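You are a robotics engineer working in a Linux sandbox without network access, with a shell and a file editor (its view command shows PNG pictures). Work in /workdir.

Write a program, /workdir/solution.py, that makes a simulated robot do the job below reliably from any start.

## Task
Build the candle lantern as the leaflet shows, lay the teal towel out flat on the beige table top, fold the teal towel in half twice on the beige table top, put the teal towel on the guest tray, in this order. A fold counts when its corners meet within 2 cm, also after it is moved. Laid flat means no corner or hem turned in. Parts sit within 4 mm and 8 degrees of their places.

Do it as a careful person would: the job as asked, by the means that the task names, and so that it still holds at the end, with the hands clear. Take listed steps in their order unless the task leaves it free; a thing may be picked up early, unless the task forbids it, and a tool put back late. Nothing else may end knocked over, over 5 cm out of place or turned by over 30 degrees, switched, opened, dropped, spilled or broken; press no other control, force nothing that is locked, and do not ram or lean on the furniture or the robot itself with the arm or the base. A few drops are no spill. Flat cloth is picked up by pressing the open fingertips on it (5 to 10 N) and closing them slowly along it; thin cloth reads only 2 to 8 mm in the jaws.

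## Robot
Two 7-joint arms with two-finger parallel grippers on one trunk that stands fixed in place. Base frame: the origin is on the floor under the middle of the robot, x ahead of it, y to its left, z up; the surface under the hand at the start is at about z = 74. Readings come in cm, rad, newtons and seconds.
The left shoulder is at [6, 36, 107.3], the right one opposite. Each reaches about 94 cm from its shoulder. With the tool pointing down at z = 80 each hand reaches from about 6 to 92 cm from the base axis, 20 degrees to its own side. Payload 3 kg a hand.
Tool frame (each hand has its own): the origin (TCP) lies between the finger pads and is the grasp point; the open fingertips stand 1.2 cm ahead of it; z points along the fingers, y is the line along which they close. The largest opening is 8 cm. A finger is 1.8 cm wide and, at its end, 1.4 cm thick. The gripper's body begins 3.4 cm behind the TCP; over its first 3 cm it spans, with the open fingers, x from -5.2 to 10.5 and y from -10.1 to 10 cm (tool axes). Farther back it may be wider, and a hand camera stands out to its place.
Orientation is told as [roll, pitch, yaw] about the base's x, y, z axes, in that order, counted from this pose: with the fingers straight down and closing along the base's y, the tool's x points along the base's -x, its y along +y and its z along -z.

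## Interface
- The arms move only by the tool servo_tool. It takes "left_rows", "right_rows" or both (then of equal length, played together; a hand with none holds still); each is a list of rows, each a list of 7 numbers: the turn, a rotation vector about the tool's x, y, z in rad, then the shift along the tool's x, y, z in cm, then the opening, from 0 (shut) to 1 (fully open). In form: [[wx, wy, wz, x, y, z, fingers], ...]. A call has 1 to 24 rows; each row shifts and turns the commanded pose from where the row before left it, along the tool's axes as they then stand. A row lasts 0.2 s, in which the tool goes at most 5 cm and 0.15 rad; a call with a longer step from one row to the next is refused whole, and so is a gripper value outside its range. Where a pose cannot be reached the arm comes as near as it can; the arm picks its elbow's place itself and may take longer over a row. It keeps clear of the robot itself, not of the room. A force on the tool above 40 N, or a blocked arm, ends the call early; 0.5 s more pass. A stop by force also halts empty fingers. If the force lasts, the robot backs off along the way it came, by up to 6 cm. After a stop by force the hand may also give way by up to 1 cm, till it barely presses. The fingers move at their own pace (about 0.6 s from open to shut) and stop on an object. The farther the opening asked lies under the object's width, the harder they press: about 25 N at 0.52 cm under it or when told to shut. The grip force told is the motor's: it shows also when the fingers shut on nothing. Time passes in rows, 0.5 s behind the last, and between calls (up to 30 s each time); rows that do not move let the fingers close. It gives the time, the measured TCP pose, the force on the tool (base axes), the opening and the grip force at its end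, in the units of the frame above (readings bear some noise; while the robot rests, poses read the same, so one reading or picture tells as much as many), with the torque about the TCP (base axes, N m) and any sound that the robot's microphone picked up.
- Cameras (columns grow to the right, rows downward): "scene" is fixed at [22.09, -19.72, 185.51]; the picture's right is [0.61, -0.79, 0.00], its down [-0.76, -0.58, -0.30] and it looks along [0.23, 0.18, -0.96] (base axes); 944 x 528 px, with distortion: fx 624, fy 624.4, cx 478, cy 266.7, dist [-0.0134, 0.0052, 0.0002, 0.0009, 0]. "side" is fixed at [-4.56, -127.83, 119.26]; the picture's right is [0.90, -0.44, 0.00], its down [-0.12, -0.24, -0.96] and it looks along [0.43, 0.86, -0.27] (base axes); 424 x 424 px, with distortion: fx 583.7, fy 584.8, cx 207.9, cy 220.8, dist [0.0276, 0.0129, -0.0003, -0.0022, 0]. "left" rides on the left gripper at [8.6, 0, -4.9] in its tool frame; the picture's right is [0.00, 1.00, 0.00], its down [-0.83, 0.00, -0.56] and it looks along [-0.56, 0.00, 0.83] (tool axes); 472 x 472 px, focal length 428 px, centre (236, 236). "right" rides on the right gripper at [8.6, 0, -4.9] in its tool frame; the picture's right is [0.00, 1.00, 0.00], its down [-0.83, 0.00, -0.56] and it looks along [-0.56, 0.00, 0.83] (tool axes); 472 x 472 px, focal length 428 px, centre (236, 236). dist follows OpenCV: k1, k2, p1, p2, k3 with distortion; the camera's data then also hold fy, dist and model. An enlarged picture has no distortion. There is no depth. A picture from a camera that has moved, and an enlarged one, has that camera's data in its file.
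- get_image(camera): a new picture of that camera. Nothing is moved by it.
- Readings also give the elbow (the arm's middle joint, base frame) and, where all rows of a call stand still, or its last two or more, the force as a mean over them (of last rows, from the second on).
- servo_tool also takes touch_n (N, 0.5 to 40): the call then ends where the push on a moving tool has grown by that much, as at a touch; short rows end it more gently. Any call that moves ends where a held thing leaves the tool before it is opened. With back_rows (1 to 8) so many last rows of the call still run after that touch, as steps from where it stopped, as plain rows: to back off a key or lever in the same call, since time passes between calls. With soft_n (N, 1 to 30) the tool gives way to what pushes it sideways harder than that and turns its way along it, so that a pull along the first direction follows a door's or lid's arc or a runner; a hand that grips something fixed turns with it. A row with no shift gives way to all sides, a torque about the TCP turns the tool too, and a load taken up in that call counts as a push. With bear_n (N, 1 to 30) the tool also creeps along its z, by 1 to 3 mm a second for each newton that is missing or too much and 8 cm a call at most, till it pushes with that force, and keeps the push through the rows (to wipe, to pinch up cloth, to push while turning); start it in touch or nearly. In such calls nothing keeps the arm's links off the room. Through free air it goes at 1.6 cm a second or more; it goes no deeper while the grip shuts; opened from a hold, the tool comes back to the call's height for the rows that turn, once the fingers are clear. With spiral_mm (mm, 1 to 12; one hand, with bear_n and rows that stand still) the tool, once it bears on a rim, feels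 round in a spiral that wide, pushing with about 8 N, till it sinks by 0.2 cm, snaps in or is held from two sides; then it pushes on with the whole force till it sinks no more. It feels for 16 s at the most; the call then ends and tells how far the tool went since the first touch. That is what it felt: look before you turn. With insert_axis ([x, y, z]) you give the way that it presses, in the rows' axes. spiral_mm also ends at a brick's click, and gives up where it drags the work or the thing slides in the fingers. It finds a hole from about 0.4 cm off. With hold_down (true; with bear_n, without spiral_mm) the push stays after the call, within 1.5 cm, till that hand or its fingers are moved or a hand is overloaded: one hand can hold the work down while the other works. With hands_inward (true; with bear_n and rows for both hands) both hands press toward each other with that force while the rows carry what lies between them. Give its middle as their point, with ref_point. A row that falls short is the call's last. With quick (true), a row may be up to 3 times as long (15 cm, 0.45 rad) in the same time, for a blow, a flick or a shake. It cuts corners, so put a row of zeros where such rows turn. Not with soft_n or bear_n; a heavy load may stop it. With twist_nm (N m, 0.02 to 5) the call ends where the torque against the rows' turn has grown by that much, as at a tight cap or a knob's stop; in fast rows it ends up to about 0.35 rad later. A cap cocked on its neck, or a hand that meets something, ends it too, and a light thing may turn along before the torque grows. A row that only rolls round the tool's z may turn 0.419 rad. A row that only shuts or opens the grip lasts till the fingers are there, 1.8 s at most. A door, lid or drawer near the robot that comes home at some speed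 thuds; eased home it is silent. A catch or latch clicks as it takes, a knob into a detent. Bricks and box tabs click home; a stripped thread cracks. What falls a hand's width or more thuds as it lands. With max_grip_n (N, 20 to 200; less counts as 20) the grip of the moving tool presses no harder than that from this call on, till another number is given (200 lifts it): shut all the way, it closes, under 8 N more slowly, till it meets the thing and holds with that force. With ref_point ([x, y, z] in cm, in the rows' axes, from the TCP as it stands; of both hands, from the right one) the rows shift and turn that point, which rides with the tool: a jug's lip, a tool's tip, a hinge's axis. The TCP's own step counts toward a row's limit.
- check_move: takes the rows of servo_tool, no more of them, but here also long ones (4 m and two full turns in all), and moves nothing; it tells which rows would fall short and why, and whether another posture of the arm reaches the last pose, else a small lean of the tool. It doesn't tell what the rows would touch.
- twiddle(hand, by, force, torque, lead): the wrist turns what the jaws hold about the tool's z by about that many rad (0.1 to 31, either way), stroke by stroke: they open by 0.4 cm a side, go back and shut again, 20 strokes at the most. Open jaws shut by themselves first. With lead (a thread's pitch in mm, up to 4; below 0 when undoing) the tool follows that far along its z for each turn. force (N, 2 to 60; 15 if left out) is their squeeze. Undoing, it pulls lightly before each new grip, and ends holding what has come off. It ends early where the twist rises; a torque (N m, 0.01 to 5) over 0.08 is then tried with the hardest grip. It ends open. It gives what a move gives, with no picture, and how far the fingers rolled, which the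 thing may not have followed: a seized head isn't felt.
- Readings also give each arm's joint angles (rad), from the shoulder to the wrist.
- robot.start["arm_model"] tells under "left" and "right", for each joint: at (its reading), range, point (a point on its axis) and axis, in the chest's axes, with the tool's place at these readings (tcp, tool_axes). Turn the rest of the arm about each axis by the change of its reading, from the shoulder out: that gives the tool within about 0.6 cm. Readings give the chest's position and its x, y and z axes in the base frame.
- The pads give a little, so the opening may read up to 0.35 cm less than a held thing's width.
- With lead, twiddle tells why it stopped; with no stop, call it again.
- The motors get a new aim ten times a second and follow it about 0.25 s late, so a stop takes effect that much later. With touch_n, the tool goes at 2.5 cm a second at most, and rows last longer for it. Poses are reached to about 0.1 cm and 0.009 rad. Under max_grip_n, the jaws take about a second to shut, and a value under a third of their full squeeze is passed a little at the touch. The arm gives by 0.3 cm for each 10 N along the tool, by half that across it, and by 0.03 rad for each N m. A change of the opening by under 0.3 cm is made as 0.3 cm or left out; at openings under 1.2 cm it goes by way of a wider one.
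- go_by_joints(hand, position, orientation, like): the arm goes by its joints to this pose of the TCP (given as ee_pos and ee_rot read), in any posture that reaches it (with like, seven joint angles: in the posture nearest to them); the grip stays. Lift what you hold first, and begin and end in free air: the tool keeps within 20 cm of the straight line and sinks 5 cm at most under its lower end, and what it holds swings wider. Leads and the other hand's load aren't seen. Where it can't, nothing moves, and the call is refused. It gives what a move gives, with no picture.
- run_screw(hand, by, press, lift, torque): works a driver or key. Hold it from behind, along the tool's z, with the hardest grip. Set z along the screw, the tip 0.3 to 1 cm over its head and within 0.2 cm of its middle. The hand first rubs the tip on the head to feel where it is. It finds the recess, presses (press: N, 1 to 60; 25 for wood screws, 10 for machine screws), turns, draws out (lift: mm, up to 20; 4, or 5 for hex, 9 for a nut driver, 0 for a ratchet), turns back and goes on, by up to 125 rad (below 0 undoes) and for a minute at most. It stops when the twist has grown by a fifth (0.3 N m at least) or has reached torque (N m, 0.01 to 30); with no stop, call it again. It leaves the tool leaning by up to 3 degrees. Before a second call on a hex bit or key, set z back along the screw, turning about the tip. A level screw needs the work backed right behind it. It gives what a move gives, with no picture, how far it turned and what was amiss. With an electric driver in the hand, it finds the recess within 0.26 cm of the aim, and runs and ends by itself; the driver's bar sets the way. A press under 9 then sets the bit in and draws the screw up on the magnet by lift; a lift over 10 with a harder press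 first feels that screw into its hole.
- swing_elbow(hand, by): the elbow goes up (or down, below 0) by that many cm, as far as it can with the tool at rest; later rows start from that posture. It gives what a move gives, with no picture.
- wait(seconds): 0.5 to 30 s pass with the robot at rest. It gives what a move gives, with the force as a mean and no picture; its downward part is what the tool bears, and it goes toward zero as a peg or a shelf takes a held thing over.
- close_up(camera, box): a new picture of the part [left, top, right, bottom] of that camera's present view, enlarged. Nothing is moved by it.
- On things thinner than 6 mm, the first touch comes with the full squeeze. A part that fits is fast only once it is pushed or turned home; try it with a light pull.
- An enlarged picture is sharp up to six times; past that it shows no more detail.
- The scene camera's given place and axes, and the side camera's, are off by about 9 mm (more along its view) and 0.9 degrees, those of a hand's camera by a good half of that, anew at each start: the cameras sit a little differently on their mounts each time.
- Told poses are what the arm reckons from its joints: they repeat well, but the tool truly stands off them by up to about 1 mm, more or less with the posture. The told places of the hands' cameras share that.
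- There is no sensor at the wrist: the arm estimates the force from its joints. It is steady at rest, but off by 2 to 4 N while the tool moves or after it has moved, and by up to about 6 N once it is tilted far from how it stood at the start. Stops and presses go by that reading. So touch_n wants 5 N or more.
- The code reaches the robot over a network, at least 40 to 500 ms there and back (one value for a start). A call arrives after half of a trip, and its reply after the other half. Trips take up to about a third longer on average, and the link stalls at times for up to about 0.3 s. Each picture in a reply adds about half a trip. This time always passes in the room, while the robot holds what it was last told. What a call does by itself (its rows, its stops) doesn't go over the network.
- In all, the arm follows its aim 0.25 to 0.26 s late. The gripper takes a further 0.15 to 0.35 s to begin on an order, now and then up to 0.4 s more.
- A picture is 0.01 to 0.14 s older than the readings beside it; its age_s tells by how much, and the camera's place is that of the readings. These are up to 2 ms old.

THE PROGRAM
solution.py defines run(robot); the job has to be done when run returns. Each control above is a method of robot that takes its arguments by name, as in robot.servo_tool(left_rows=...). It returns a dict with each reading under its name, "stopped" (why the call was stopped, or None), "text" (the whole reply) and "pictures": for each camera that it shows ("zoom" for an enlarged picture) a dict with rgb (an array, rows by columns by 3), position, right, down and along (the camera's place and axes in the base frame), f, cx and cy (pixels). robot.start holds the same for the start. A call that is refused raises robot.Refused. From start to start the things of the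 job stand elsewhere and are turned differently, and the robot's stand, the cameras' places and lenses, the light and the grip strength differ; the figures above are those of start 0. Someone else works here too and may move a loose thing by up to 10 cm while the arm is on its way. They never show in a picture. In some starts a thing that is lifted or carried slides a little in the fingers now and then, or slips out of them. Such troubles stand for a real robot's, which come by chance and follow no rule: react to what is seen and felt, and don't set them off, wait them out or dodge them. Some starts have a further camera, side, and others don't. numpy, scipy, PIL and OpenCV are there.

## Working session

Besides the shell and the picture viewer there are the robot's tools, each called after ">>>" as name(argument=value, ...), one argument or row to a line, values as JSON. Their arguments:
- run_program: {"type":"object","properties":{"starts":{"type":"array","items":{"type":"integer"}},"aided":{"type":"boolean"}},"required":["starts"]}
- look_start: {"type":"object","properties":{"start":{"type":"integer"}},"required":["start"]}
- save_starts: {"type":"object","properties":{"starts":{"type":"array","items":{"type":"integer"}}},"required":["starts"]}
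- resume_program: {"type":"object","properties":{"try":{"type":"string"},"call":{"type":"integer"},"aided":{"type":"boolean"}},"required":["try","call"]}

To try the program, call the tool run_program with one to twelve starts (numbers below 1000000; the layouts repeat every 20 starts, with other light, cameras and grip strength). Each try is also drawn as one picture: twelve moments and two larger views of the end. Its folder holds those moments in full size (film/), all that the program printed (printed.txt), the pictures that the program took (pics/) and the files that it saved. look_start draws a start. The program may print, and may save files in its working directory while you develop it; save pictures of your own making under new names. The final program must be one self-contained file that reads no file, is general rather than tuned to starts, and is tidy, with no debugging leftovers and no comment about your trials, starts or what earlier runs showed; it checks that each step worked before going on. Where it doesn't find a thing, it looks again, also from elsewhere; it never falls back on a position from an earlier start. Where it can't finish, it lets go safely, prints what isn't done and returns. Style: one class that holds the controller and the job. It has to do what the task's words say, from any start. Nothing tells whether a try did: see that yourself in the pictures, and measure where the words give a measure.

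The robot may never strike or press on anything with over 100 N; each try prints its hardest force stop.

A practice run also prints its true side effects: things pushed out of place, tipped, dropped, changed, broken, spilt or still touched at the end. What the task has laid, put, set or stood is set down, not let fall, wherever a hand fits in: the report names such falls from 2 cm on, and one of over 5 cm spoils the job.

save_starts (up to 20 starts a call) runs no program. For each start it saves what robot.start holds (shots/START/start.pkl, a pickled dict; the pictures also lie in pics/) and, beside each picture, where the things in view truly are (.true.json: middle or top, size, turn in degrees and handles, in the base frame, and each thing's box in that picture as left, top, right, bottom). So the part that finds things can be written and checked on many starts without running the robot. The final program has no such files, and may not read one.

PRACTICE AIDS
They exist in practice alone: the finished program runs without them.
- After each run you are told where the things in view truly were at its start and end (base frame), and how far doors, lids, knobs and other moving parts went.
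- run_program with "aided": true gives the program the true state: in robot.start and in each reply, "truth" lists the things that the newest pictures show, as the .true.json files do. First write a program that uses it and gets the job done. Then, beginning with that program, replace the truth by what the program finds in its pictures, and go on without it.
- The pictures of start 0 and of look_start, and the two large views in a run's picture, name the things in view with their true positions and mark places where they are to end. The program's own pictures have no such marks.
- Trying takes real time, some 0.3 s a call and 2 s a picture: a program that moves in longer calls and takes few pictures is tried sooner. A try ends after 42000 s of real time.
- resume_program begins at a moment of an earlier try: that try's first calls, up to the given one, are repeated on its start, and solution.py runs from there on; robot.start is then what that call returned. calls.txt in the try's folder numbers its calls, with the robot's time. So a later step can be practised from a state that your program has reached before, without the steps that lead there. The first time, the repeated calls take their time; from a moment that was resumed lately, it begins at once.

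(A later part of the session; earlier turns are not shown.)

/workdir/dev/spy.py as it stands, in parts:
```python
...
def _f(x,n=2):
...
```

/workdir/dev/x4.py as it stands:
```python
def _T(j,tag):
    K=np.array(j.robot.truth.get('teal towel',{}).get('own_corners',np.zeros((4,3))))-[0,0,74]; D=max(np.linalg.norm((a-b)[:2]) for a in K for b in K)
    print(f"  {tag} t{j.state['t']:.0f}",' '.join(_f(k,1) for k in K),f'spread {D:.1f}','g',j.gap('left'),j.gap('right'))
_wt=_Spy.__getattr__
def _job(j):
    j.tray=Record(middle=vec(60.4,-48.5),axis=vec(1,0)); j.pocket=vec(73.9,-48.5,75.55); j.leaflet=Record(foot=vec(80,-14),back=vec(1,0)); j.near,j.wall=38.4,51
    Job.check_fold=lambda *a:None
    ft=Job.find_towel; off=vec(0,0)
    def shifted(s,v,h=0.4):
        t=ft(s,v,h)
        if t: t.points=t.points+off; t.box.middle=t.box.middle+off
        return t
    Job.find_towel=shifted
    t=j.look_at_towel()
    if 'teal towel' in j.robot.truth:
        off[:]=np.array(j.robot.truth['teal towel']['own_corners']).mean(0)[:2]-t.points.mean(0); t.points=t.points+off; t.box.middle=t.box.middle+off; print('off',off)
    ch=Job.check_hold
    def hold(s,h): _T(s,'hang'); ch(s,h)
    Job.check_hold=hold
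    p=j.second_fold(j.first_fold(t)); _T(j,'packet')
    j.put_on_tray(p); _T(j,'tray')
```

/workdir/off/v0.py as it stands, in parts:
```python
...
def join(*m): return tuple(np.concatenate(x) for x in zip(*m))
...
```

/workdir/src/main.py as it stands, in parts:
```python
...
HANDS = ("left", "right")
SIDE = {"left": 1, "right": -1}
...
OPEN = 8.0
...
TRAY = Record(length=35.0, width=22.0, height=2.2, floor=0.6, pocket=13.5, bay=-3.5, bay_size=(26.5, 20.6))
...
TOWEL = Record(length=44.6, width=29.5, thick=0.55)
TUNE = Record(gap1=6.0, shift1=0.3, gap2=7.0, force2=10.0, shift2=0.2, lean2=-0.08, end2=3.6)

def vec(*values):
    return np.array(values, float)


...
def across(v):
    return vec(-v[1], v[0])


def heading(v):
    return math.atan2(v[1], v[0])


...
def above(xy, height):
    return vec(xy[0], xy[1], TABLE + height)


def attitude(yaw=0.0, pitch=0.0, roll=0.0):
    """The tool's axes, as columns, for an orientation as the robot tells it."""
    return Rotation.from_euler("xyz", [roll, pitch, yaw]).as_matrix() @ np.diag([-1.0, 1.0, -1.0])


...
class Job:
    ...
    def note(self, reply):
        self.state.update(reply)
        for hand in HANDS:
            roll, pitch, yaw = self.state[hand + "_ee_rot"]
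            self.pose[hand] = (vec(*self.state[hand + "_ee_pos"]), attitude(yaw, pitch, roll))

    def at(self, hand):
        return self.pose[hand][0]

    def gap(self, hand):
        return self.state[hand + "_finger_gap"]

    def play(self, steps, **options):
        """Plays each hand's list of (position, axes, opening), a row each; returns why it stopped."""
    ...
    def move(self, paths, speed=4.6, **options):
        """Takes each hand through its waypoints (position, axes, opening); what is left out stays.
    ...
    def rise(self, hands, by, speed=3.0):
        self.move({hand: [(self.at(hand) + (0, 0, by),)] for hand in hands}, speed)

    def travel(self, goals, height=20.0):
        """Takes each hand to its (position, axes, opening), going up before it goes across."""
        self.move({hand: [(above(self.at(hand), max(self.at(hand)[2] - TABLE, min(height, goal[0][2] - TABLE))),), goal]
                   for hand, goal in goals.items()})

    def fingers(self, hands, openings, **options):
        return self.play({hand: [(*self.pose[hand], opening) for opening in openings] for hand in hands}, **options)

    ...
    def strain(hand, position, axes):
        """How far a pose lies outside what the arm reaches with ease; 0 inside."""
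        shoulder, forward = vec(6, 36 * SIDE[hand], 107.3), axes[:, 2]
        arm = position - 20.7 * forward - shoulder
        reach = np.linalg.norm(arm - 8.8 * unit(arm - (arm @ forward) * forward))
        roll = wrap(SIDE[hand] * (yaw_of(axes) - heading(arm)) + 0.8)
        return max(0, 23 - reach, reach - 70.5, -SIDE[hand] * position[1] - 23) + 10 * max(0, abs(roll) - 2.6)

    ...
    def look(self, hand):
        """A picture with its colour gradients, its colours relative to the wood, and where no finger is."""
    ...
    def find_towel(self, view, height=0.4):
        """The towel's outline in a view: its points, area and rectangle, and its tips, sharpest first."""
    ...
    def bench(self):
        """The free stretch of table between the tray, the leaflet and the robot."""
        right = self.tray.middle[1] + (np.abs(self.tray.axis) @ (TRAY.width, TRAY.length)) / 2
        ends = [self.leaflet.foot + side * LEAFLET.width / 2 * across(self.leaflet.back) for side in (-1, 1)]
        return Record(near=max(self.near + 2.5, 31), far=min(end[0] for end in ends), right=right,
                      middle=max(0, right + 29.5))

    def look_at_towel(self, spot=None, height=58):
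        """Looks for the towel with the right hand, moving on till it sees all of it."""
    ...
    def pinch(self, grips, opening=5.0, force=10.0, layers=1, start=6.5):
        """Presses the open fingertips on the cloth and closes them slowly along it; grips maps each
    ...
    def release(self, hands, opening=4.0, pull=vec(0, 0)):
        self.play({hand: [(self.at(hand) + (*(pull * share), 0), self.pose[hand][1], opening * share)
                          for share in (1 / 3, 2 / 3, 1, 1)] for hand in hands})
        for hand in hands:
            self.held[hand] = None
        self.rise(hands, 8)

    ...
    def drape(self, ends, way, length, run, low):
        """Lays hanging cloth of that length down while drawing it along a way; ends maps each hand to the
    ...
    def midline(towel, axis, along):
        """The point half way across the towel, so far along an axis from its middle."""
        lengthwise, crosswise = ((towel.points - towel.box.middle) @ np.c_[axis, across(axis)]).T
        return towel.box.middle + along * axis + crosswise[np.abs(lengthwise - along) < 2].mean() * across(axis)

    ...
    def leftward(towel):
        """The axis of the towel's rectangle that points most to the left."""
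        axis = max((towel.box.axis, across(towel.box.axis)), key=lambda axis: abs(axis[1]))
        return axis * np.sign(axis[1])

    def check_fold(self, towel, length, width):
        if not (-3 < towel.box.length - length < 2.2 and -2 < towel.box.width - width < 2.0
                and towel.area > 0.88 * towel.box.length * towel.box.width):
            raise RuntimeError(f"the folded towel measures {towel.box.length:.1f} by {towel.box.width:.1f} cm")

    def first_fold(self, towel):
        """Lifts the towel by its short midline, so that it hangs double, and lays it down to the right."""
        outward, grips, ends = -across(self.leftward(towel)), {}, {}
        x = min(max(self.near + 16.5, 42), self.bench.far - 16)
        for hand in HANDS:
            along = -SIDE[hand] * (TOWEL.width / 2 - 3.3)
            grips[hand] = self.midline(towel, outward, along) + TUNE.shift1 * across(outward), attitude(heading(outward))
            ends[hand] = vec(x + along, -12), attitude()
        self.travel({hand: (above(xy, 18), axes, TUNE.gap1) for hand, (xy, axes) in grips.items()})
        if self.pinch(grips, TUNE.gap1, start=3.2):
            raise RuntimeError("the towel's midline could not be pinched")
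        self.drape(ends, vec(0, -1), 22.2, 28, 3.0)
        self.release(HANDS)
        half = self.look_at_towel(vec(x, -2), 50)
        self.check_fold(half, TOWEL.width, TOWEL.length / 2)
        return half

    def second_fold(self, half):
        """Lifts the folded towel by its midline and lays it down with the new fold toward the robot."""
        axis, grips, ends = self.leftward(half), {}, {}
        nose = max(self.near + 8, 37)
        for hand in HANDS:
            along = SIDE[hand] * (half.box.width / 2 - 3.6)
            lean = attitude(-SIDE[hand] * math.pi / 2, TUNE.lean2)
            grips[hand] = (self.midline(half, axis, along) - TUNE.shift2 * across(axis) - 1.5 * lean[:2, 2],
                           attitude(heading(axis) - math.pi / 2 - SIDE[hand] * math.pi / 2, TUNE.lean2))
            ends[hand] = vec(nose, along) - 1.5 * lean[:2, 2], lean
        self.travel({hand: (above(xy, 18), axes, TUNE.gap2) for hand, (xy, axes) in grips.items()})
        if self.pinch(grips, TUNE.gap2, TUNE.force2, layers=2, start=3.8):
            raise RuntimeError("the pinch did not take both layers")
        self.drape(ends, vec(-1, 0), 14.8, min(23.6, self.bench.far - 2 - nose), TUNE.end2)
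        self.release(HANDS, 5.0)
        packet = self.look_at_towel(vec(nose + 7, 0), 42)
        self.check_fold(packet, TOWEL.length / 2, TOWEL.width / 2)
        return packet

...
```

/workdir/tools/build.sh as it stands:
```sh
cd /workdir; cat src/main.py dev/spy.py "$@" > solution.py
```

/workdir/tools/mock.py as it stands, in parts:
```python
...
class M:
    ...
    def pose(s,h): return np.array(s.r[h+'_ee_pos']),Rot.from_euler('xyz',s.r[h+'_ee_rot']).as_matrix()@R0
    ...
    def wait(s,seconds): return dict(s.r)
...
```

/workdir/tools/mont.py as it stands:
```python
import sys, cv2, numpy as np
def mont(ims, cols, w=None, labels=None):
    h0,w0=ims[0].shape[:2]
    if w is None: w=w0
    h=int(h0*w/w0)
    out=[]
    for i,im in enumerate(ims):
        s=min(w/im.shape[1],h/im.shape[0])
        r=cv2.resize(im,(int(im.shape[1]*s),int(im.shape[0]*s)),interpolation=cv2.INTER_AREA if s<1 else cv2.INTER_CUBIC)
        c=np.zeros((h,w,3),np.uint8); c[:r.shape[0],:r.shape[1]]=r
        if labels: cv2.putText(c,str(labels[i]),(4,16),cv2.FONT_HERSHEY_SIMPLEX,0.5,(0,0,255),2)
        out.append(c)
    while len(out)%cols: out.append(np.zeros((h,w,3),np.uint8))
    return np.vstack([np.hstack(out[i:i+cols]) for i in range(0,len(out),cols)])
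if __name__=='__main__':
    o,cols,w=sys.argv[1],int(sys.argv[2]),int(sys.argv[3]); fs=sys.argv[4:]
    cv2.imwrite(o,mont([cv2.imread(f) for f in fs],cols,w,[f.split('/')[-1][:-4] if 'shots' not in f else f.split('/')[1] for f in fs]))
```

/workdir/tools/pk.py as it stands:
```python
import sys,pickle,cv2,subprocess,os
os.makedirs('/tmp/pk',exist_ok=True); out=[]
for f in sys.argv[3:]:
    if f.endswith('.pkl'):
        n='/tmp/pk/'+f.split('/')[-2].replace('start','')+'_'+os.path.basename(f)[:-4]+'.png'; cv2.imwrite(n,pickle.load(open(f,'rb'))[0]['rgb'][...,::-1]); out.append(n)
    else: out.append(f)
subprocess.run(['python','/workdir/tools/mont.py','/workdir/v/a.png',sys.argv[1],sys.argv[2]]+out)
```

```bash
cd /workdir && for i in 0 1 2 3; do cat runs/019_start$i/log.txt | cut -c1-330; done
```

```text
== Lnear -0.2 0.3
  CK every row is in reach
   (0, 0, 0) dt 1.5 err 0.1 0.2 q3 0.44 0.194 elb 28.09 -23.9
   (0, 14, 12) dt 1.9 err 5.5 6.0 q3 0.435 0.211 elb 32.3 -18.1
   (0, -12, 0) dt 2.0 err 0.1 0.1 q3 0.475 0.162 elb 23.19 -28.91
== Lnear 0 0.3
  CK every row is in reach
   (0, 0, 0) dt 1.5 err 0.1 0.1 q3 0.422 0.215 elb 27.69 -24.12
   (0, 14, 12) dt 1.8 err 1.8 5.7 q3 0.36 0.211 elb 33.2 -17.41
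   (0, -12, 0) dt 2.9 err 0.1 0.0 q3 0.438 0.161 elb 22.79 -28.83
== Lnear -0.25 0.45
  CK every row is in reach
   (0, 0, 0) dt 1.5 err 0.1 0.0 q3 0.606 0.213 elb 29.19 -23.39
   (0, 14, 12) dt 2.1 err 9.2 11.4 q3 0.681 0.232 elb 30.8 -19.59
   (0, -12, 0) dt 2.2 err 0.0 0.1 q3 0.646 0.194 elb 24.69 -28.88
END 46.2 real 83
== Rnear -0.2 0.3
  CK every row is in reach
   (0, 0, 0) dt 1.4 err 0.1 0.1 q3 0.168 0.511 elb 23.61 -28.49
   (0, 14, 12) dt 2.0 err 0.0 0.2 q3 0.133 0.632 elb 30.0 -25.7
   (0, -12, 0) dt 3.0 err 1.5 0.1 q3 0.178 0.442 elb 17.18 -31.61
== Rnear 0 0.3
  CK every row is in reach
   (0, 0, 0) dt 1.8 err 0.0 0.1 q3 0.178 0.384 elb 23.7 -27.43
   (0, 14, 12) dt 1.8 err 0.1 0.1 q3 0.145 0.447 elb 30.21 -24.42
   (0, -12, 0) dt 2.6 err 1.4 0.2 q3 0.188 0.312 elb 17.21 -30.99
== Rnear -0.25 0.45
  CK every row is in reach
   (0, 0, 0) dt 1.4 err 0.1 0.1 q3 0.173 0.536 elb 22.89 -28.7
   (0, 14, 12) dt 2.6 err 0.1 0.2 q3 0.138 0.667 elb 29.61 -25.89
   (0, -12, 0) dt 2.8 err 7.3 6.2 q3 0.197 0.539 elb 19.49 -30.69
END 48.5 real 85
== side 17 0
  CK every row is in reach
   (0, 0, 0) dt 1.9 err 0.1 0.1 q3 0.178 0.094 elb 28.89 -28.31
   (8, 0, 5) dt 1.7 err 0.1 0.1 q3 0.164 0.084 elb 29.11 -28.41
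   (-12, 0, 0) dt 2.2 err 0.1 0.1 q3 0.278 0.195 elb 30.3 -30.1
== side 17 -0.2
  CK every row is in reach
   (0, 0, 0) dt 2.0 err 0.2 0.1 q3 0.187 0.101 elb 29.29 -28.71
   (8, 0, 5) dt 2.3 err 0.1 0.1 q3 0.145 0.059 elb 29.61 -29.0
   (-12, 0, 0) dt 2.0 err 0.0 0.1 q3 0.312 0.222 elb 30.29 -30.29
== side 14 -0.2
  CK every row is in reach
   (0, 0, 0) dt 2.1 err 0.1 0.1 q3 0.316 0.244 elb 29.7 -29.19
   (8, 0, 5) dt 1.7 err 0.0 0.1 q3 0.274 0.202 elb 30.2 -29.6
   (-12, 0, 0) dt 2.0 err 0.1 0.1 q3 0.457 0.379 elb 29.99 -29.9
== side 11 -0.25
  CK every row is in reach
   (0, 0, 0) dt 1.9 err 0.1 0.1 q3 0.45 0.36 elb 30.4 -29.59
   (8, 0, 5) dt 1.7 err 0.1 0.0 q3 0.408 0.307 elb 30.99 -30.1
   (-12, 0, 0) dt 2.1 err 0.1 0.1 q3 0.635 0.518 elb 29.89 -29.59
END 71.7 real 119
== Lnear close table -0.2 0.3
  CK every row is in reach
   (0, 0, 0) dt 1.7 err 0.2 0.1 q3 0.887 0.206 elb 29.18 -24.99
   (0, 14, 12) dt 2.1 err 0.2 0.1 q3 0.41 0.246 elb 38.79 -19.79
   (0, -12, 0) dt 2.5 err 0.1 0.1 q3 0.782 0.15 elb 24.9 -29.31
== Lnear close table -0.25 0.45
  CK every row is in reach
   (0, 0, 0) dt 2.1 err 0.1 0.1 q3 1.206 0.22 elb 31.17 -24.79
   (0, 14, 12) dt 2.3 err 0.1 0.1 q3 0.531 0.267 elb 37.71 -18.9
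   (0, -12, 0) dt 3.5 err 0.3 0.3 q3 0.916 0.166 elb 25.9 -29.09
== Lnear far table
  CK every row is in reach
   (0, 0, 0) dt 1.7 err 0.0 0.1 q3 0.417 0.147 elb 28.0 -22.71
   (0, 14, 12) dt 2.1 err 9.2 12.7 q3 0.492 0.15 elb 31.11 -20.21
   (0, -12, 0) dt 2.8 err 0.0 0.1 q3 0.456 0.122 elb 23.1 -28.02
END 52.6 real 94
```

```bash
cd /workdir
python3 - <<'E'
s=open('src/main.py').read()
a=s.index('    def first_fold(self, towel):'); b=s.index('    def second_fold(self, half):')
s=s[:a]+'''    def first_fold(self, towel):
        """Lifts the towel by its short midline, so that it hangs double, and lays it down to the right."""
        outward, grips, ends = -across(self.leftward(towel)), {}, {}
        x, reach = min(max(self.near + 16.5, 45), self.bench.far - 16), TOWEL.width / 2 - 3.2
        lean = max((0.1, 0.2, 0.3), key=lambda pitch: pitch - self.strain("left", above((x + reach + 2, -4), 3), attitude(0, pitch)))
        for hand, pitch in (("left", lean), ("right", lean - 0.35)):
            xy = self.midline(towel, outward, SIDE[hand] * reach) + TUNE.shift1 * across(outward)
            grips[hand] = xy, attitude(heading(outward), pitch)
            ends[hand] = vec(x + SIDE[hand] * reach, -4), attitude(0, pitch)
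        self.travel({hand: (above(xy, 18) + (0, 6 * SIDE[hand], 0), axes, TUNE.gap1) for hand, (xy, axes) in grips.items()})
        if self.pinch(grips, TUNE.gap1, start=3.2):
            raise RuntimeError("the towel's midline could not be pinched")
        self.drape(ends, vec(0, -1), 22.2, 26, 3.0)
        self.release(HANDS)
        half = self.look_at_towel(vec(x, 6), 50)
        self.check_fold(half, TOWEL.width, TOWEL.length / 2)
        return half

'''+s[b:]
s=s.replace('''        axis, grips, ends = self.leftward(half), {}, {}
        nose = max(self.near + 8, 37)''','''        axis, grips, ends = self.leftward(half), {}, {}
        nose, y = max(self.near + 8, 37), 4''').replace("ends[hand] = vec(nose, along) - 1.5","ends[hand] = vec(nose, y + along) - 1.5").replace("self.look_at_towel(vec(nose + 7, 0), 42)","self.look_at_towel(vec(nose + 7, y), 42)").replace('lean2=-0.08','lean2=-0.15')
open('src/main.py','w').write(s)
E
sh tools/build.sh dev/x4.py && python3 tools/mock.py 18 2; cut -c1-200 /tmp/mock/log.txt | tail -22
```

```text
5s #3 look_at_towel  -> towel(area 259 20.0x19.6 at [64.1 -14.3] ax [0.00 1.00] tips [54 -5]53 [56 -23]73 [74 -4]88 [73 -24]106 [56 -7]153) v1 T 
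16s #8  pinch 6.0 -> ()  | L[75.7 -5.6 78.1] g1.6 f[0 0 0] R[52.5 -4.4 78.1] g1.6 f[0 0 0]
  hang t20 [0.0 0.0 -74.0] [0.0 0.0 -74.0] [0.0 0.0 -74.0] [0.0 0.0 -74.0] spread 0.0 g 1.6 1.6
22s #11  drape 22.2 3.0 -> None  | L[66.5 -4.0 77.0] g1.6 f[0 0 0] R[43.4 -4.0 77.0] g1.6 f[0 0 0]
32s #18  look_at_towel  -> towel(area 637 44.6x15.0 at [50.8 -4.0] ax [0.00 1.00] tips [43 17]42 [44 12]82 [46 18]85 [43 -26]108 [58 -26]108 [58 18]108) v3 T 
32s #18 first_fold  -> towel(area 637 44.6x15.0 at [50.8 -4.0] ax [0.00 1.00] tips [43 17]42 [44 12]82 [46 18]85 [43 -26]108 [58 -26]108 [58 18]108) 
43s #23  pinch 7.0 10.0 -> ()  | L[51.0 0.1 78.5] g1.6 f[0 0 0] R[51.0 -8.1 78.5] g1.6 f[0 0 0]
  hang t46 [0.0 0.0 -74.0] [0.0 0.0 -74.0] [0.0 0.0 -74.0] [0.0 0.0 -74.0] spread 0.0 g 1.6 1.6
48s #26  drape 14.8 23.6 3.6 -> None  | L[46.4 8.1 77.6] g1.6 f[0 0 0] R[46.4 -0.1 77.6] g1.6 f[0 0 0]
58s #31  look_at_towel  -> towel(area 339 22.6x15.0 at [46.4 11.2] ax [0.00 1.00] tips [39 0]108 [39 22]108 [54 0]108 [54 22]108) v4 T 
58s #31 second_fold  -> towel(area 339 22.6x15.0 at [46.4 11.2] ax [0.00 1.00] tips [39 0]108 [39 22]108 [54 0]108 [54 22]108) 
  packet t58 [0.0 0.0 -74.0] [0.0 0.0 -74.0] [0.0 0.0 -74.0] [0.0 0.0 -74.0] spread 0.0 g 8.0 8.0
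68s #36  pinch 7.4 11.0 -> ()  | R[46.4 6.9 79.3] g1.6 f[0 0 0]
  hang t75 [0.0 0.0 -74.0] [0.0 0.0 -74.0] [0.0 0.0 -74.0] [0.0 0.0 -74.0] spread 0.0 g 8.0 1.6
87s #45  look_at_towel  -> towel(area 340 22.4x15.2 at [55.9 -48.5] ax [-1.00 0.00] tips [45 -56]108 [45 -41]108 [67 -56]108 [67 -41]108) v5 T 
87s #45 put_on_tray  -> None 
  tray t87 [0.0 0.0 -74.0] [0.0 0.0 -74.0] [0.0 0.0 -74.0] [0.0 0.0 -74.0] spread 0.0 g 8.0 8.0
END 87.09999999999998 real 0
```

>>> resume_program(
  try="runs/006_start18",
  call=138,
  aided=true,
)

```text
start 18: the program ran to its end; ended at 357 s after 44 calls; force stops 0; side effects: none; picture: runs/020_start18/film.png
truly, at the start (base frame, cm): brass candle cup middle [45.7, 14.0, 75.1], turned 26.0 degrees; votive candle middle [77.5, 14.0, 76.7], turned 110.0 degrees; amber glass chimney middle [68.1, 30.9, 78.2], turned -30.0 degrees; teal towel middle [64.9, -14.2, 76.1], its own corners [[61.0, -8.5, 74.3], [74.8, -5.3, 75.4], [67.1, -28.9, 74.3], [53.9, -10.4, 75.0]], 28% lying open; beige table top top [73.4, -14.0, 74.0], turned -90.0 degrees; guest tray top [56.9, -48.5, 74.6], turned -90.0 degrees; guest tray middle [60.4, -48.5, 75.1], turned -90.0 degrees; leaflet middle [93.0, -2.0, 87.3], turned -86.0 degrees
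truly, at the end (base frame, cm): brass candle cup middle [74.0, -48.4, 75.7], turned 26.0 degrees; votive candle middle [74.0, -48.3, 77.7], turned 110.0 degrees; amber glass chimney middle [74.0, -48.3, 79.2], turned -30.0 degrees; teal towel middle [58.3, -48.2, 76.2], its own corners [[67.7, -56.0, 75.9], [63.9, -46.8, 74.9], [67.6, -55.7, 74.9], [68.2, -54.7, 75.2]], 25% lying open; beige table top top [73.4, -14.0, 74.0], turned -90.0 degrees; guest tray top [56.9, -48.5, 74.6], turned -90.0 degrees; guest tray middle [60.4, -48.5, 75.1], turned -90.0 degrees
```

```bash
cd /workdir && cut -c1-250 runs/020_start18/log.txt; ls runs/020_start18 runs/020_start18/film
```

```text
251s #4 look_at_towel  -> towel(area 1343 45.2x30.3 at [53.4 0.7] ax [-0.01 1.00] tips [39 -22]103 [38 23]108 [68 -21]108 [68 23]112) v1 T [67.6 22.5 0.3] [38.3 22.3 0.3] [38.6 -22.3 0.6] [68.1 -22.0 0.5] open 1.0
off [-0.24891612 -0.55207471]
266s #9  pinch 6.0 -> () [68.3 20.1 0.3] [38.5 20.0 0.3] [38.6 -19.8 0.6] [68.2 -19.5 0.5] open 0.91 | L[64.6 0.5 77.7] g0.43 f[-0 1 2] R[41.6 0.4 77.8] g0.43 f[-1 0 -2]
  hang t272 [69.9 24.2 1.7] [41.1 24.3 1.4] [41.3 20.2 1.1] [69.5 20.6 1.5] spread 28.9 g 0.43 0.43
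274s #12  drape 22.2 3.0 -> None [69.8 16.3 0.8] [40.2 16.2 0.7] [40.2 15.3 0.3] [69.8 15.6 0.3] open 0.48 | L[66.4 -4.1 77.2] g0.43 f[-0 1 3] R[43.3 -4.0 77.2] g0.43 f[-1 0 0]
284s #17  look_at_towel  -> towel(area 694 30.8x23.4 at [55.1 5.0] ax [1.00 0.00] tips [70 -6]106 [40 17]111 [40 -4]116 [70 17]122) v2 T [69.8 16.3 0.8] [40.2 16.2 0.7] [40.2 15.3 0.3] [69.8 15.6 0.3] open 0.5
284s #17 first_fold  -> towel(area 694 30.8x23.4 at [55.1 5.0] ax [1.00 0.00] tips [70 -6]106 [40 17]111 [40 -4]116 [70 17]122) 
298s #22  pinch 7.0 10.0 -> () [66.1 16.3 0.8] [42.6 15.3 0.8] [42.5 14.6 0.3] [66.0 15.8 0.3] open 0.4 | L[55.2 13.3 78.0] g1.01 f[-1 -0 2] R[55.4 -3.2 77.9] g0.96 f[-2 -1 -2]
  hang t303 [71.6 15.4 4.4] [64.9 13.7 3.7] [66.1 11.9 0.5] [70.3 14.6 3.1] spread 6.9 g 1.01 0.96
305s #25  drape 14.8 23.6 3.6 -> None [57.0 15.1 0.8] [51.2 12.7 0.2] [60.0 12.5 0.3] [57.4 14.4 0.3] open 0.25 | L[46.4 12.3 77.6] g1.01 f[-0 -2 1] R[46.2 -4.3 77.6] g0.96 f[-0 2 1]
321s #30  look_at_towel  -> towel(area 387 24.0x18.0 at [50.9 4.0] ax [0.03 1.00] tips [58 -7]106 [43 -6]116 [60 13]118 [43 16]122 [57 16]128) v3 T [57.4 15.0 0.8] [51.6 12.7 0.3] [60.2 12.4 0.3] [57.7 14.3 0.3] open 0.28
321s #30 second_fold  -> towel(area 387 24.0x18.0 at [50.9 4.0] ax [0.03 1.00] tips [58 -7]106 [43 -6]116 [60 13]118 [43 16]122 [57 16]128) 
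  packet t321 [57.4 15.0 0.8] [51.6 12.7 0.3] [60.2 12.4 0.3] [57.7 14.3 0.3] spread 8.6 g 7.99 7.99
334s #35  pinch 7.4 11.0 -> () [57.2 12.3 1.3] [51.4 11.0 0.3] [59.9 10.3 0.3] [57.3 12.2 0.5] open 0.22 | R[50.2 -1.0 78.7] g1.54 f[-3 0 -2]
  hang t343 [66.3 -56.0 4.6] [60.8 -46.8 1.3] [63.9 -55.5 3.2] [65.3 -55.0 3.5] spread 10.7 g 7.99 1.39
356s #44  look_at_towel  -> towel(area 358 22.7x18.3 at [58.7 -48.2] ax [1.00 0.06] tips [48 -56]113 [69 -38]117 [68 -56]118 [47 -42]122) v4 T [67.7 -56.0 1.9] [63.9 -46.8 0.9] [67.6 -55.7 0.9] [68.2 -54.7 1.2] open 0.25
356s #44 put_on_tray  -> None 
  tray t356 [67.7 -56.0 1.9] [63.9 -46.8 0.9] [67.6 -55.7 0.9] [68.2 -54.7 1.2] spread 10.0 g 7.99 7.99
END 356.3 real 791
runs/020_start18:
calls.txt
film
film.png
log.txt
p001_look_at_towel_r.pkl
p002_look_at_towel_r.pkl
p003_look_at_towel_r.pkl
p004_look_at_towel_r.pkl
pics
printed.txt
solution.py

runs/020_start18/film:
00_243s.png
01_258s.png
02_258s.png
03_272s.png
04_288s.png
05_288s.png
06_303s.png
07_303s.png
08_321s.png
09_339s.png
10_339s.png
11_357s.png
```

View /workdir/runs/020_start18/film.png

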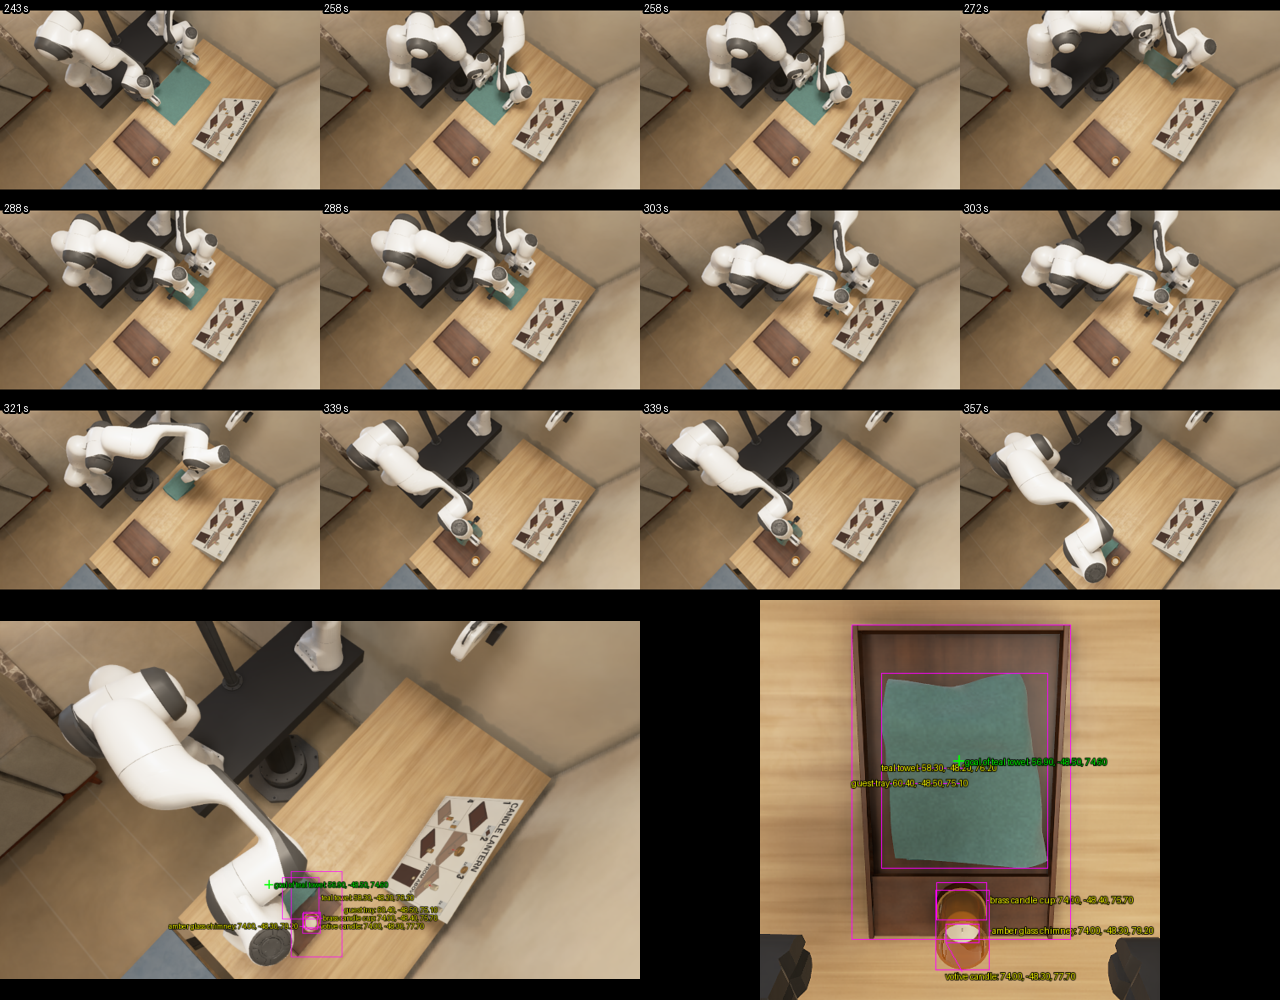

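```bash
cd /workdir
sed -n '150,160p' runs/020_start18/calls.txt | cut -c1-120; head -3 runs/020_start18/calls.txt | cut -c1-200; wc -l runs/020_start18/calls.txt
```

```text
150 274.3 s servo_tool
151 276.8 s servo_tool
152 278.2 s servo_tool
153 281.6 s servo_tool
154 284.3 s servo_tool
155 284.4 s get_image
156 287.8 s servo_tool
157 289.6 s servo_tool
158 291.2 s servo_tool
159 296.8 s servo_tool
160 298.1 s servo_tool
1 2.0 s servo_tool
2 2.1 s get_image
3 2.3 s get_image
182 runs/020_start18/calls.txt
```

```bash
cd /workdir && cat > dev/x6.py <<'E'
import os
def _K(j): return np.array(j.robot.truth.get('teal towel',{}).get('own_corners',np.zeros((4,3))))-[0,0,74]
def _T(j,tag):
    K=_K(j); D=max(np.linalg.norm((a-b)[:2]) for a in K for b in K)
    print(f"  {tag} t{j.state['t']:.0f}",' '.join(_f(k,1) for k in K),f'spread {D:.1f}','g',j.gap('left'),j.gap('right'),j.state['left_finger_force'],j.state['right_finger_force'])
def _setup(j):
    j.tray=Record(middle=vec(60.4,-48.5),axis=vec(1,0)); j.pocket=vec(73.9,-48.5,75.55); j.leaflet=Record(foot=vec(80,-14),back=vec(1,0)); j.near,j.wall=38.4,51
    j.wood={'right':vec(.1755,-.3257,5.237)} if 0 else {}
    Job.check_fold=lambda *a:None
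    ft=Job.find_towel; off=vec(-.25,-.55)
    def shifted(s,v,h=0.4):
        t=ft(s,v,h)
        if t: t.points=t.points+off; t.box.middle=t.box.middle+off
        return t
    Job.find_towel=shifted
def _variant(n):
    for k in range(n):
        try: os.mkdir(f'/tmp/var_{_STAMP}_{k}'); return k
        except OSError: pass
    return os.urandom(1)[0]%n
def _pinch(j,grips,opening,force,layers,start,final=0):
    j.move({h:[(above(xy,start+3),ax,opening),(above(xy,start),)] for h,(xy,ax) in grips.items()},3)
    rest=np.mean([j.state[h+'_wrist_force'][2] for h in grips])
    j.move({h:[(above(xy,1.05+TOWEL.thick*layers**.85),)] for h,(xy,_) in grips.items()},0.5,touch_n=8)
    op=[opening]*3+list(np.arange(opening-.36,max(final+.2,.65+.55*layers),-.36))+[final]*(3 if final else 1)
    while j.fingers(grips,op,bear_n=force+float(np.clip(rest-.5,-1.5,2.5))) and len(op)>1:
        w=max(j.gap(h) for h in grips); op=[v for v in op[1:-1] if v<w-.1]+[final]
    for h in grips: j.opening[h],j.held[h]=final,'towel'
    _T(j,'closed'); g={h:[(j.at(h)+(0,0,2.5),)] for h in grips}
    try: j.move(g,1.5)
    except RuntimeError: j.move(g,1.5)
def _tilt(ax,way,a): return Rotation.from_rotvec(a*vec(*across(way),0)).as_matrix()@ax
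def _fold2(j,half,V):
    axis,grips,ends=j.leftward(half),{},{}; nose,y=44,4; way=vec(-1,0)
    for h,along in(('left',half.box.width/2-V.a),('right',V.b-half.box.width/2)):
        lean=attitude(-SIDE[h]*math.pi/2,-.15)
        grips[h]=(j.midline(half,axis,along)-V.shift*across(axis)-1.2*lean[:2,2],attitude(heading(axis)-math.pi/2-SIDE[h]*math.pi/2,-.15))
        ends[h]=vec(nose,y+along)-1.2*lean[:2,2],_tilt(lean,way,V.roll)
    print(_f(V),_f(grips['left'][0]),_f(grips['right'][0]))
    j.travel({h:(above(xy,18),ax,V.gap) for h,(xy,ax) in grips.items()})
    _pinch(j,grips,V.gap,V.force,2,3.8,V.final)
    j.move({h:[(above(j.at(h),17),),(above(xy-way*26,16.5),)] for h,(xy,ax) in ends.items()},3); j.note(j.robot.wait(seconds=1)); _T(j,'hang')
    j.move({h:[(above(xy-way*28,15.5),ax)] for h,(xy,ax) in ends.items()},3); j.note(j.robot.wait(seconds=.5)); _T(j,'rolled')
    j.move({h:[(above(xy-way*b,z),) for b,z in((24,14.5),(8,9),(2.5,5.5),(0,V.end))] for h,(xy,_) in ends.items()},4.8); _T(j,'laid')
    j.release(HANDS,5.0); _T(j,'released')
    return j.look_at_towel(vec(nose+7,y),42)
def _rehang(j,p,V,tray):
    axis=j.leftward(p); xy=j.midline(p,axis,V.c-p.box.length/2); ax=attitude(heading(axis)-math.pi/2)
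    j.travel({'right':(above(xy,16),ax,7.4)}); _pinch(j,{'right':(xy,ax)},7.4,11,4,5.5)
    if tray: way=-j.tray.axis; mid=j.tray.middle+TRAY.bay*j.tray.axis
    else: way=vec(0,-1); mid=vec(52,2)
    H=24.2-V.c+.6*tray; ax=attitude(heading(-way)-math.pi/2); at=lambda a,h:above(mid-a*way,h); e=V.c-12.2
    j.move({'right':[(above(xy+2*axis,9),),(above(xy+5*axis,H+1.5),),(at(2,H+2.5)+(0,12*tray,0),ax),(at(4,H+2),),(at(7,H+.8),)]},2.5)
    j.note(j.robot.wait(seconds=1.5)); _T(j,'hang')
    j.move({'right':[(at(*q),) for q in((5.5,H),(0.5,H-2.7),(e+1.4,7.5),(e,5.2))]},3); _T(j,'low')
    j.move({'right':[(at(e,2.8+.6*tray),)]},0.5,touch_n=7)
    j.fingers(['right'],[0,0,*np.linspace(2.4,OPEN,10),OPEN],bear_n=7); j.held['right']=None
    j.rise(['right'],8,2); _T(j,'placed')
    return j.look_at_towel(mid,42)
def _job(j):
    _setup(j); half=j.find_towel(j.look('right')); k=_variant(2); print('variant',k,os.getcwd())
    V=Record(a=3.0,b=3.6,shift=0.0,roll=0.5,gap=7.0,force=10,final=1.6,end=4.0,c=5.0)
    p=_fold2(j,half,V); _rehang(j,p,V,0)
E
echo "_STAMP=$(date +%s)" > dev/stamp.py; sh tools/build.sh dev/stamp.py dev/x6.py && python3 tools/mock.py 18 3; cut -c1-200 /tmp/mock/log.txt | tail -5; echo "_STAMP=1$(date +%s)" > dev/stamp.py; sh tools/build.sh dev/stamp.py dev/x6.py
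```

```text
  hang t45 [0.0 0.0 -74.0] [0.0 0.0 -74.0] [0.0 0.0 -74.0] [0.0 0.0 -74.0] spread 0.0 g 8.0 1.6 0.1 0.0
  low t47 [0.0 0.0 -74.0] [0.0 0.0 -74.0] [0.0 0.0 -74.0] [0.0 0.0 -74.0] spread 0.0 g 8.0 1.6 0.1 0.0
  placed t54 [0.0 0.0 -74.0] [0.0 0.0 -74.0] [0.0 0.0 -74.0] [0.0 0.0 -74.0] spread 0.0 g 8.0 8.0 0.1 0.0
56s #31 look_at_towel  -> towel(area 315 22.6x15.0 at [51.8 5.5] ax [0.00 1.00] tips [48 17]69 [45 11]103 [45 -5]108 [59 -5]108 [59 17]108) v4 T 
END 55.60000000000001 real 0
```

>>> resume_program(
  try="runs/020_start18",
  call=154,
  aided=true,
)

```text
start 18: the program ran to its end; ended at 351 s after 30 calls; force stops 0; side effects: none; picture: runs/021_start18/film.png
truly, at the start (base frame, cm): brass candle cup middle [45.7, 14.0, 75.1], turned 26.0 degrees; votive candle middle [77.5, 14.0, 76.7], turned 110.0 degrees; amber glass chimney middle [68.1, 30.9, 78.2], turned -30.0 degrees; teal towel middle [64.9, -14.2, 76.1], its own corners [[61.0, -8.5, 74.3], [74.8, -5.3, 75.4], [67.1, -28.9, 74.3], [53.9, -10.4, 75.0]], 28% lying open; beige table top top [73.4, -14.0, 74.0], turned -90.0 degrees; guest tray top [56.9, -48.5, 74.6], turned -90.0 degrees; guest tray middle [60.4, -48.5, 75.1], turned -90.0 degrees; leaflet middle [93.0, -2.0, 87.3], turned -86.0 degrees
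truly, at the end (base frame, cm): brass candle cup middle [74.0, -48.4, 75.7], turned 26.0 degrees; votive candle middle [74.0, -48.3, 77.7], turned 110.0 degrees; amber glass chimney middle [74.0, -48.3, 79.2], turned -30.0 degrees; teal towel middle [51.7, -0.2, 75.7], its own corners [[60.1, 9.3, 75.2], [55.3, 10.1, 74.3], [59.4, 7.7, 74.3], [60.4, 8.5, 74.5]], 26% lying open; beige table top top [73.4, -14.0, 74.0], turned -90.0 degrees; guest tray top [56.9, -48.5, 74.6], turned -90.0 degrees
```

```bash
cd /workdir && cut -c1-200 runs/021_start18/log.txt; python3 tools/pk.py 2 472 runs/021_start18/p00[23]*.pkl; ls -d /tmp/var_*
```

```text
variant 0 /workdir/runs/021_start18
(a=3.00 b=3.60 shift=0.00 roll=0.50 gap=7.00 force=10 final=1.60 end=4.00 c=5.00) [55.04 13.93] [55.17 -3.23]
   !! #5 stopped in row 20 (left hand): the held thing left the tool; the commanded pose is now the measured one
  closed t298 [67.0 16.4 0.8] [43.6 16.5 0.7] [43.3 15.7 0.3] [67.1 15.9 0.3] spread 23.8 g 1.51 1.54 2.6 2.8
  hang t304 [71.6 15.6 2.9] [67.9 15.3 3.9] [69.7 13.8 1.8] [70.3 14.5 1.7] spread 3.7 g 1.46 1.49 1.3 1.6
  rolled t307 [75.2 15.7 2.6] [71.1 15.4 2.6] [73.6 13.9 0.8] [74.7 14.4 0.8] spread 4.1 g 1.46 1.46 0.8 1.4
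  laid t311 [57.1 15.6 1.6] [54.5 14.9 0.3] [57.6 13.6 0.3] [58.1 14.4 0.7] spread 3.6 g 1.44 1.46 1.1 1.1
  released t314 [57.1 15.5 1.6] [54.6 14.9 0.3] [57.7 13.5 0.3] [58.2 14.3 0.7] spread 3.6 g 4.94 4.97 0.1 0.0
322s #17 look_at_towel  -> towel(area 382 23.6x16.8 at [50.2 4.1] ax [-0.00 1.00] tips [58 -7]103 [42 16]107 [43 -7]127 [57 16]127) v2 T [57.1 15.5 1.6] [54.6 14.9 0.3] [57.7 13.5 0.3] [58.2 14.3 0.7]
  closed t333 [57.5 12.9 1.6] [54.7 13.1 0.3] [57.8 11.6 0.3] [58.3 12.4 0.7] spread 3.7 g 7.94 1.7 0.2 25.4
  hang t339 [60.4 12.2 5.4] [54.9 9.0 1.0] [59.6 9.9 4.2] [60.6 10.5 4.5] spread 6.4 g 7.94 1.63 0.0 25.7
  low t341 [60.5 6.1 1.2] [55.7 7.3 0.3] [59.7 4.6 0.3] [60.7 5.3 0.5] spread 5.4 g 7.94 1.63 0.0 25.3
  placed t349 [60.1 9.3 1.2] [55.3 10.1 0.3] [59.4 7.7 0.3] [60.4 8.5 0.5] spread 5.3 g 7.94 7.97 0.1 0.2
351s #30 look_at_towel  -> towel(area 354 22.6x17.4 at [51.8 -0.1] ax [0.00 1.00] tips [60 10]120 [44 12]122 [59 -11]122 [47 -11]129) v3 T [60.1 9.3 1.2] [55.3 10.1 0.3] [59.4 7.7 0.3] [60.4 8.5 0.5] 
END 351.1 real 512
/tmp/var_11798682236_0
/tmp/var_1798682235_0
```

View /workdir/v/a.png

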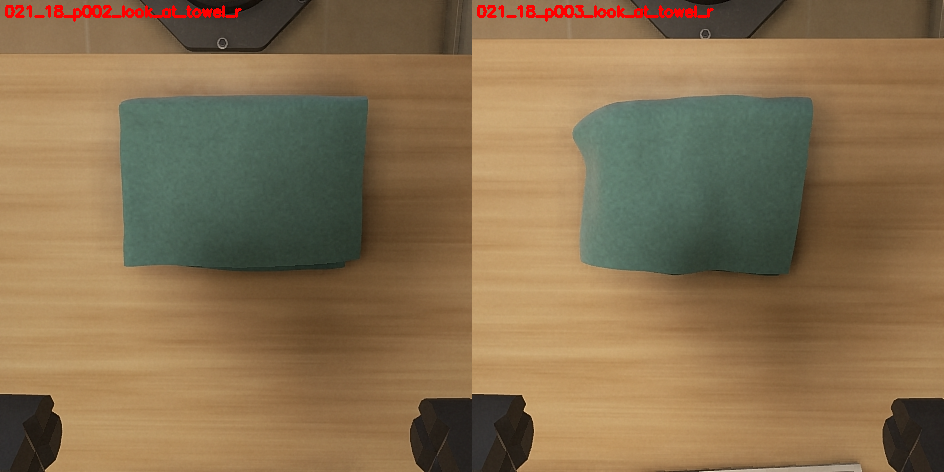

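```bash
cd /workdir
cat > dev/x7.py <<'E'
def _classic(j,half,V):
    axis,grips,mid={},{},{}; axis=j.leftward(half); out=-across(axis); way=-out; W=29.5
    for h,along in(('left',half.box.width/2-V.a),('right',V.b-half.box.width/2)):
        ax=attitude(heading(axis)-math.pi/2-SIDE[h]*math.pi/2,-.15); mid[h]=j.midline(half,axis,along)-1.2*ax[:2,2]
        grips[h]=(mid[h]+(W/2-V.c)*out,ax)
    print(_f(V),_f(grips['left'][0]),_f(grips['right'][0]))
    j.travel({h:(above(xy,18),ax,V.gap) for h,(xy,ax) in grips.items()})
    _pinch(j,grips,V.gap,V.force,2,3.8,V.final)
    P=lambda pts:{h:[(above(mid[h]+s*out,z),_tilt(grips[h][1],way,r*V.roll)) for s,z,r in pts] for h in HANDS}
    j.move(P(((9,7.5,.1),(4,11.5,.3),(-1,12.5,.5))),3); _T(j,'top')
    j.move(P(((-6,10.5,.8),(V.s+1,V.end+1.5,1),(V.s,V.end,1))),3); _T(j,'end'); print('   TCP',_f(j.at('left'),1))
    j.play({h:[(j.at(h),j.pose[h][1],g) for g in(2.5,3.5,V.wide,V.wide)] for h in HANDS}); _T(j,'opened')
    for h in HANDS: j.held[h]=None
    j.move({h:[(j.at(h)+(*(V.sweep*way),3),),(j.at(h)+(*(V.sweep*way),10),)] for h in HANDS},2); _T(j,'gone')
    return j.look_at_towel(mid['right']+7*axis+7*way,42)
def _job(j):
    _setup(j); half=j.find_towel(j.look('right')); k=_variant(2); print('variant',k,_time.strftime('%X'))
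    V=[Record(a=2.6,b=3.6,c=2.4,roll=0.0,gap=5.6,force=10,final=0,end=4.0,s=-11.5,wide=5,sweep=0),
       Record(a=2.6,b=3.6,c=2.2,roll=0.7,gap=4.6,force=10,final=1.5,end=5.6,s=-11.5,wide=5,sweep=3)][k]
    _classic(j,half,V)
E
cat > tools/go.sh <<'E'
# go.sh "layout stage" files... : mock, then build with a fresh stamp
cd /workdir; M=$1; shift
echo "_STAMP=$(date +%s)" > dev/stamp.py; sh tools/build.sh dev/stamp.py "$@" && python3 tools/mock.py $M; grep -A12 Traceback /tmp/mock/log.txt; tail -2 /tmp/mock/log.txt | cut -c1-160
echo "_STAMP=1$(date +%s)" > dev/stamp.py; sh tools/build.sh dev/stamp.py "$@"
E
sh tools/go.sh "18 3" dev/x6.py dev/x7.py
```

```text
24s #13 look_at_towel  -> towel(area 341 22.8x15.2 at [53.6 -9.6] ax [-0.00 1.00] tips [61 -20]103 [46 -20]108 [46 2]108 [61 2]108) v2 T 
END 23.900000000000002 real 0
```

>>> resume_program(
  try="runs/020_start18",
  call=154,
  aided=true,
)

```text
start 18: the program ran to its end; ended at 314 s after 14 calls; force stops 0; side effects: none; picture: runs/022_start18/film.png
truly, at the start (base frame, cm): brass candle cup middle [45.7, 14.0, 75.1], turned 26.0 degrees; votive candle middle [77.5, 14.0, 76.7], turned 110.0 degrees; amber glass chimney middle [68.1, 30.9, 78.2], turned -30.0 degrees; teal towel middle [64.9, -14.2, 76.1], its own corners [[61.0, -8.5, 74.3], [74.8, -5.3, 75.4], [67.1, -28.9, 74.3], [53.9, -10.4, 75.0]], 28% lying open; beige table top top [73.4, -14.0, 74.0], turned -90.0 degrees; guest tray top [56.9, -48.5, 74.6], turned -90.0 degrees; guest tray middle [60.4, -48.5, 75.1], turned -90.0 degrees; leaflet middle [93.0, -2.0, 87.3], turned -86.0 degrees
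truly, at the end (base frame, cm): brass candle cup middle [74.0, -48.4, 75.7], turned 26.0 degrees; votive candle middle [74.0, -48.3, 77.7], turned 110.0 degrees; amber glass chimney middle [74.0, -48.3, 79.2], turned -30.0 degrees; teal towel middle [47.2, 5.5, 75.2], its own corners [[36.9, 16.1, 74.3], [43.3, 16.5, 74.5], [42.8, 15.6, 74.3], [39.3, 15.6, 75.7]], 30% lying open; beige table top top [73.4, -14.0, 74.0], turned -90.0 degrees; guest tray top [56.9, -48.5, 74.6], turned -90.0 degrees
```

>>> resume_program(
  try="runs/020_start18",
  call=154,
  aided=true,
)

```text
start 18: the program ran to its end; ended at 323 s after 14 calls; force stops 0; side effects: none; picture: runs/023_start18/film.png
truly, at the start (base frame, cm): brass candle cup middle [45.7, 14.0, 75.1], turned 26.0 degrees; votive candle middle [77.5, 14.0, 76.7], turned 110.0 degrees; amber glass chimney middle [68.1, 30.9, 78.2], turned -30.0 degrees; teal towel middle [64.9, -14.2, 76.1], its own corners [[61.0, -8.5, 74.3], [74.8, -5.3, 75.4], [67.1, -28.9, 74.3], [53.9, -10.4, 75.0]], 28% lying open; beige table top top [73.4, -14.0, 74.0], turned -90.0 degrees; guest tray top [56.9, -48.5, 74.6], turned -90.0 degrees; guest tray middle [60.4, -48.5, 75.1], turned -90.0 degrees; leaflet middle [93.0, -2.0, 87.3], turned -86.0 degrees
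truly, at the end (base frame, cm): brass candle cup middle [74.0, -48.4, 75.7], turned 26.0 degrees; votive candle middle [74.0, -48.3, 77.7], turned 110.0 degrees; amber glass chimney middle [74.0, -48.3, 79.2], turned -30.0 degrees; teal towel middle [47.9, 5.3, 75.4], its own corners [[39.1, 15.8, 75.6], [41.9, 16.2, 74.8], [41.7, 15.3, 74.3], [41.2, 15.4, 76.9]], 28% lying open; beige table top top [73.4, -14.0, 74.0], turned -90.0 degrees; guest tray top [56.9, -48.5, 74.6], turned -90.0 degrees
```

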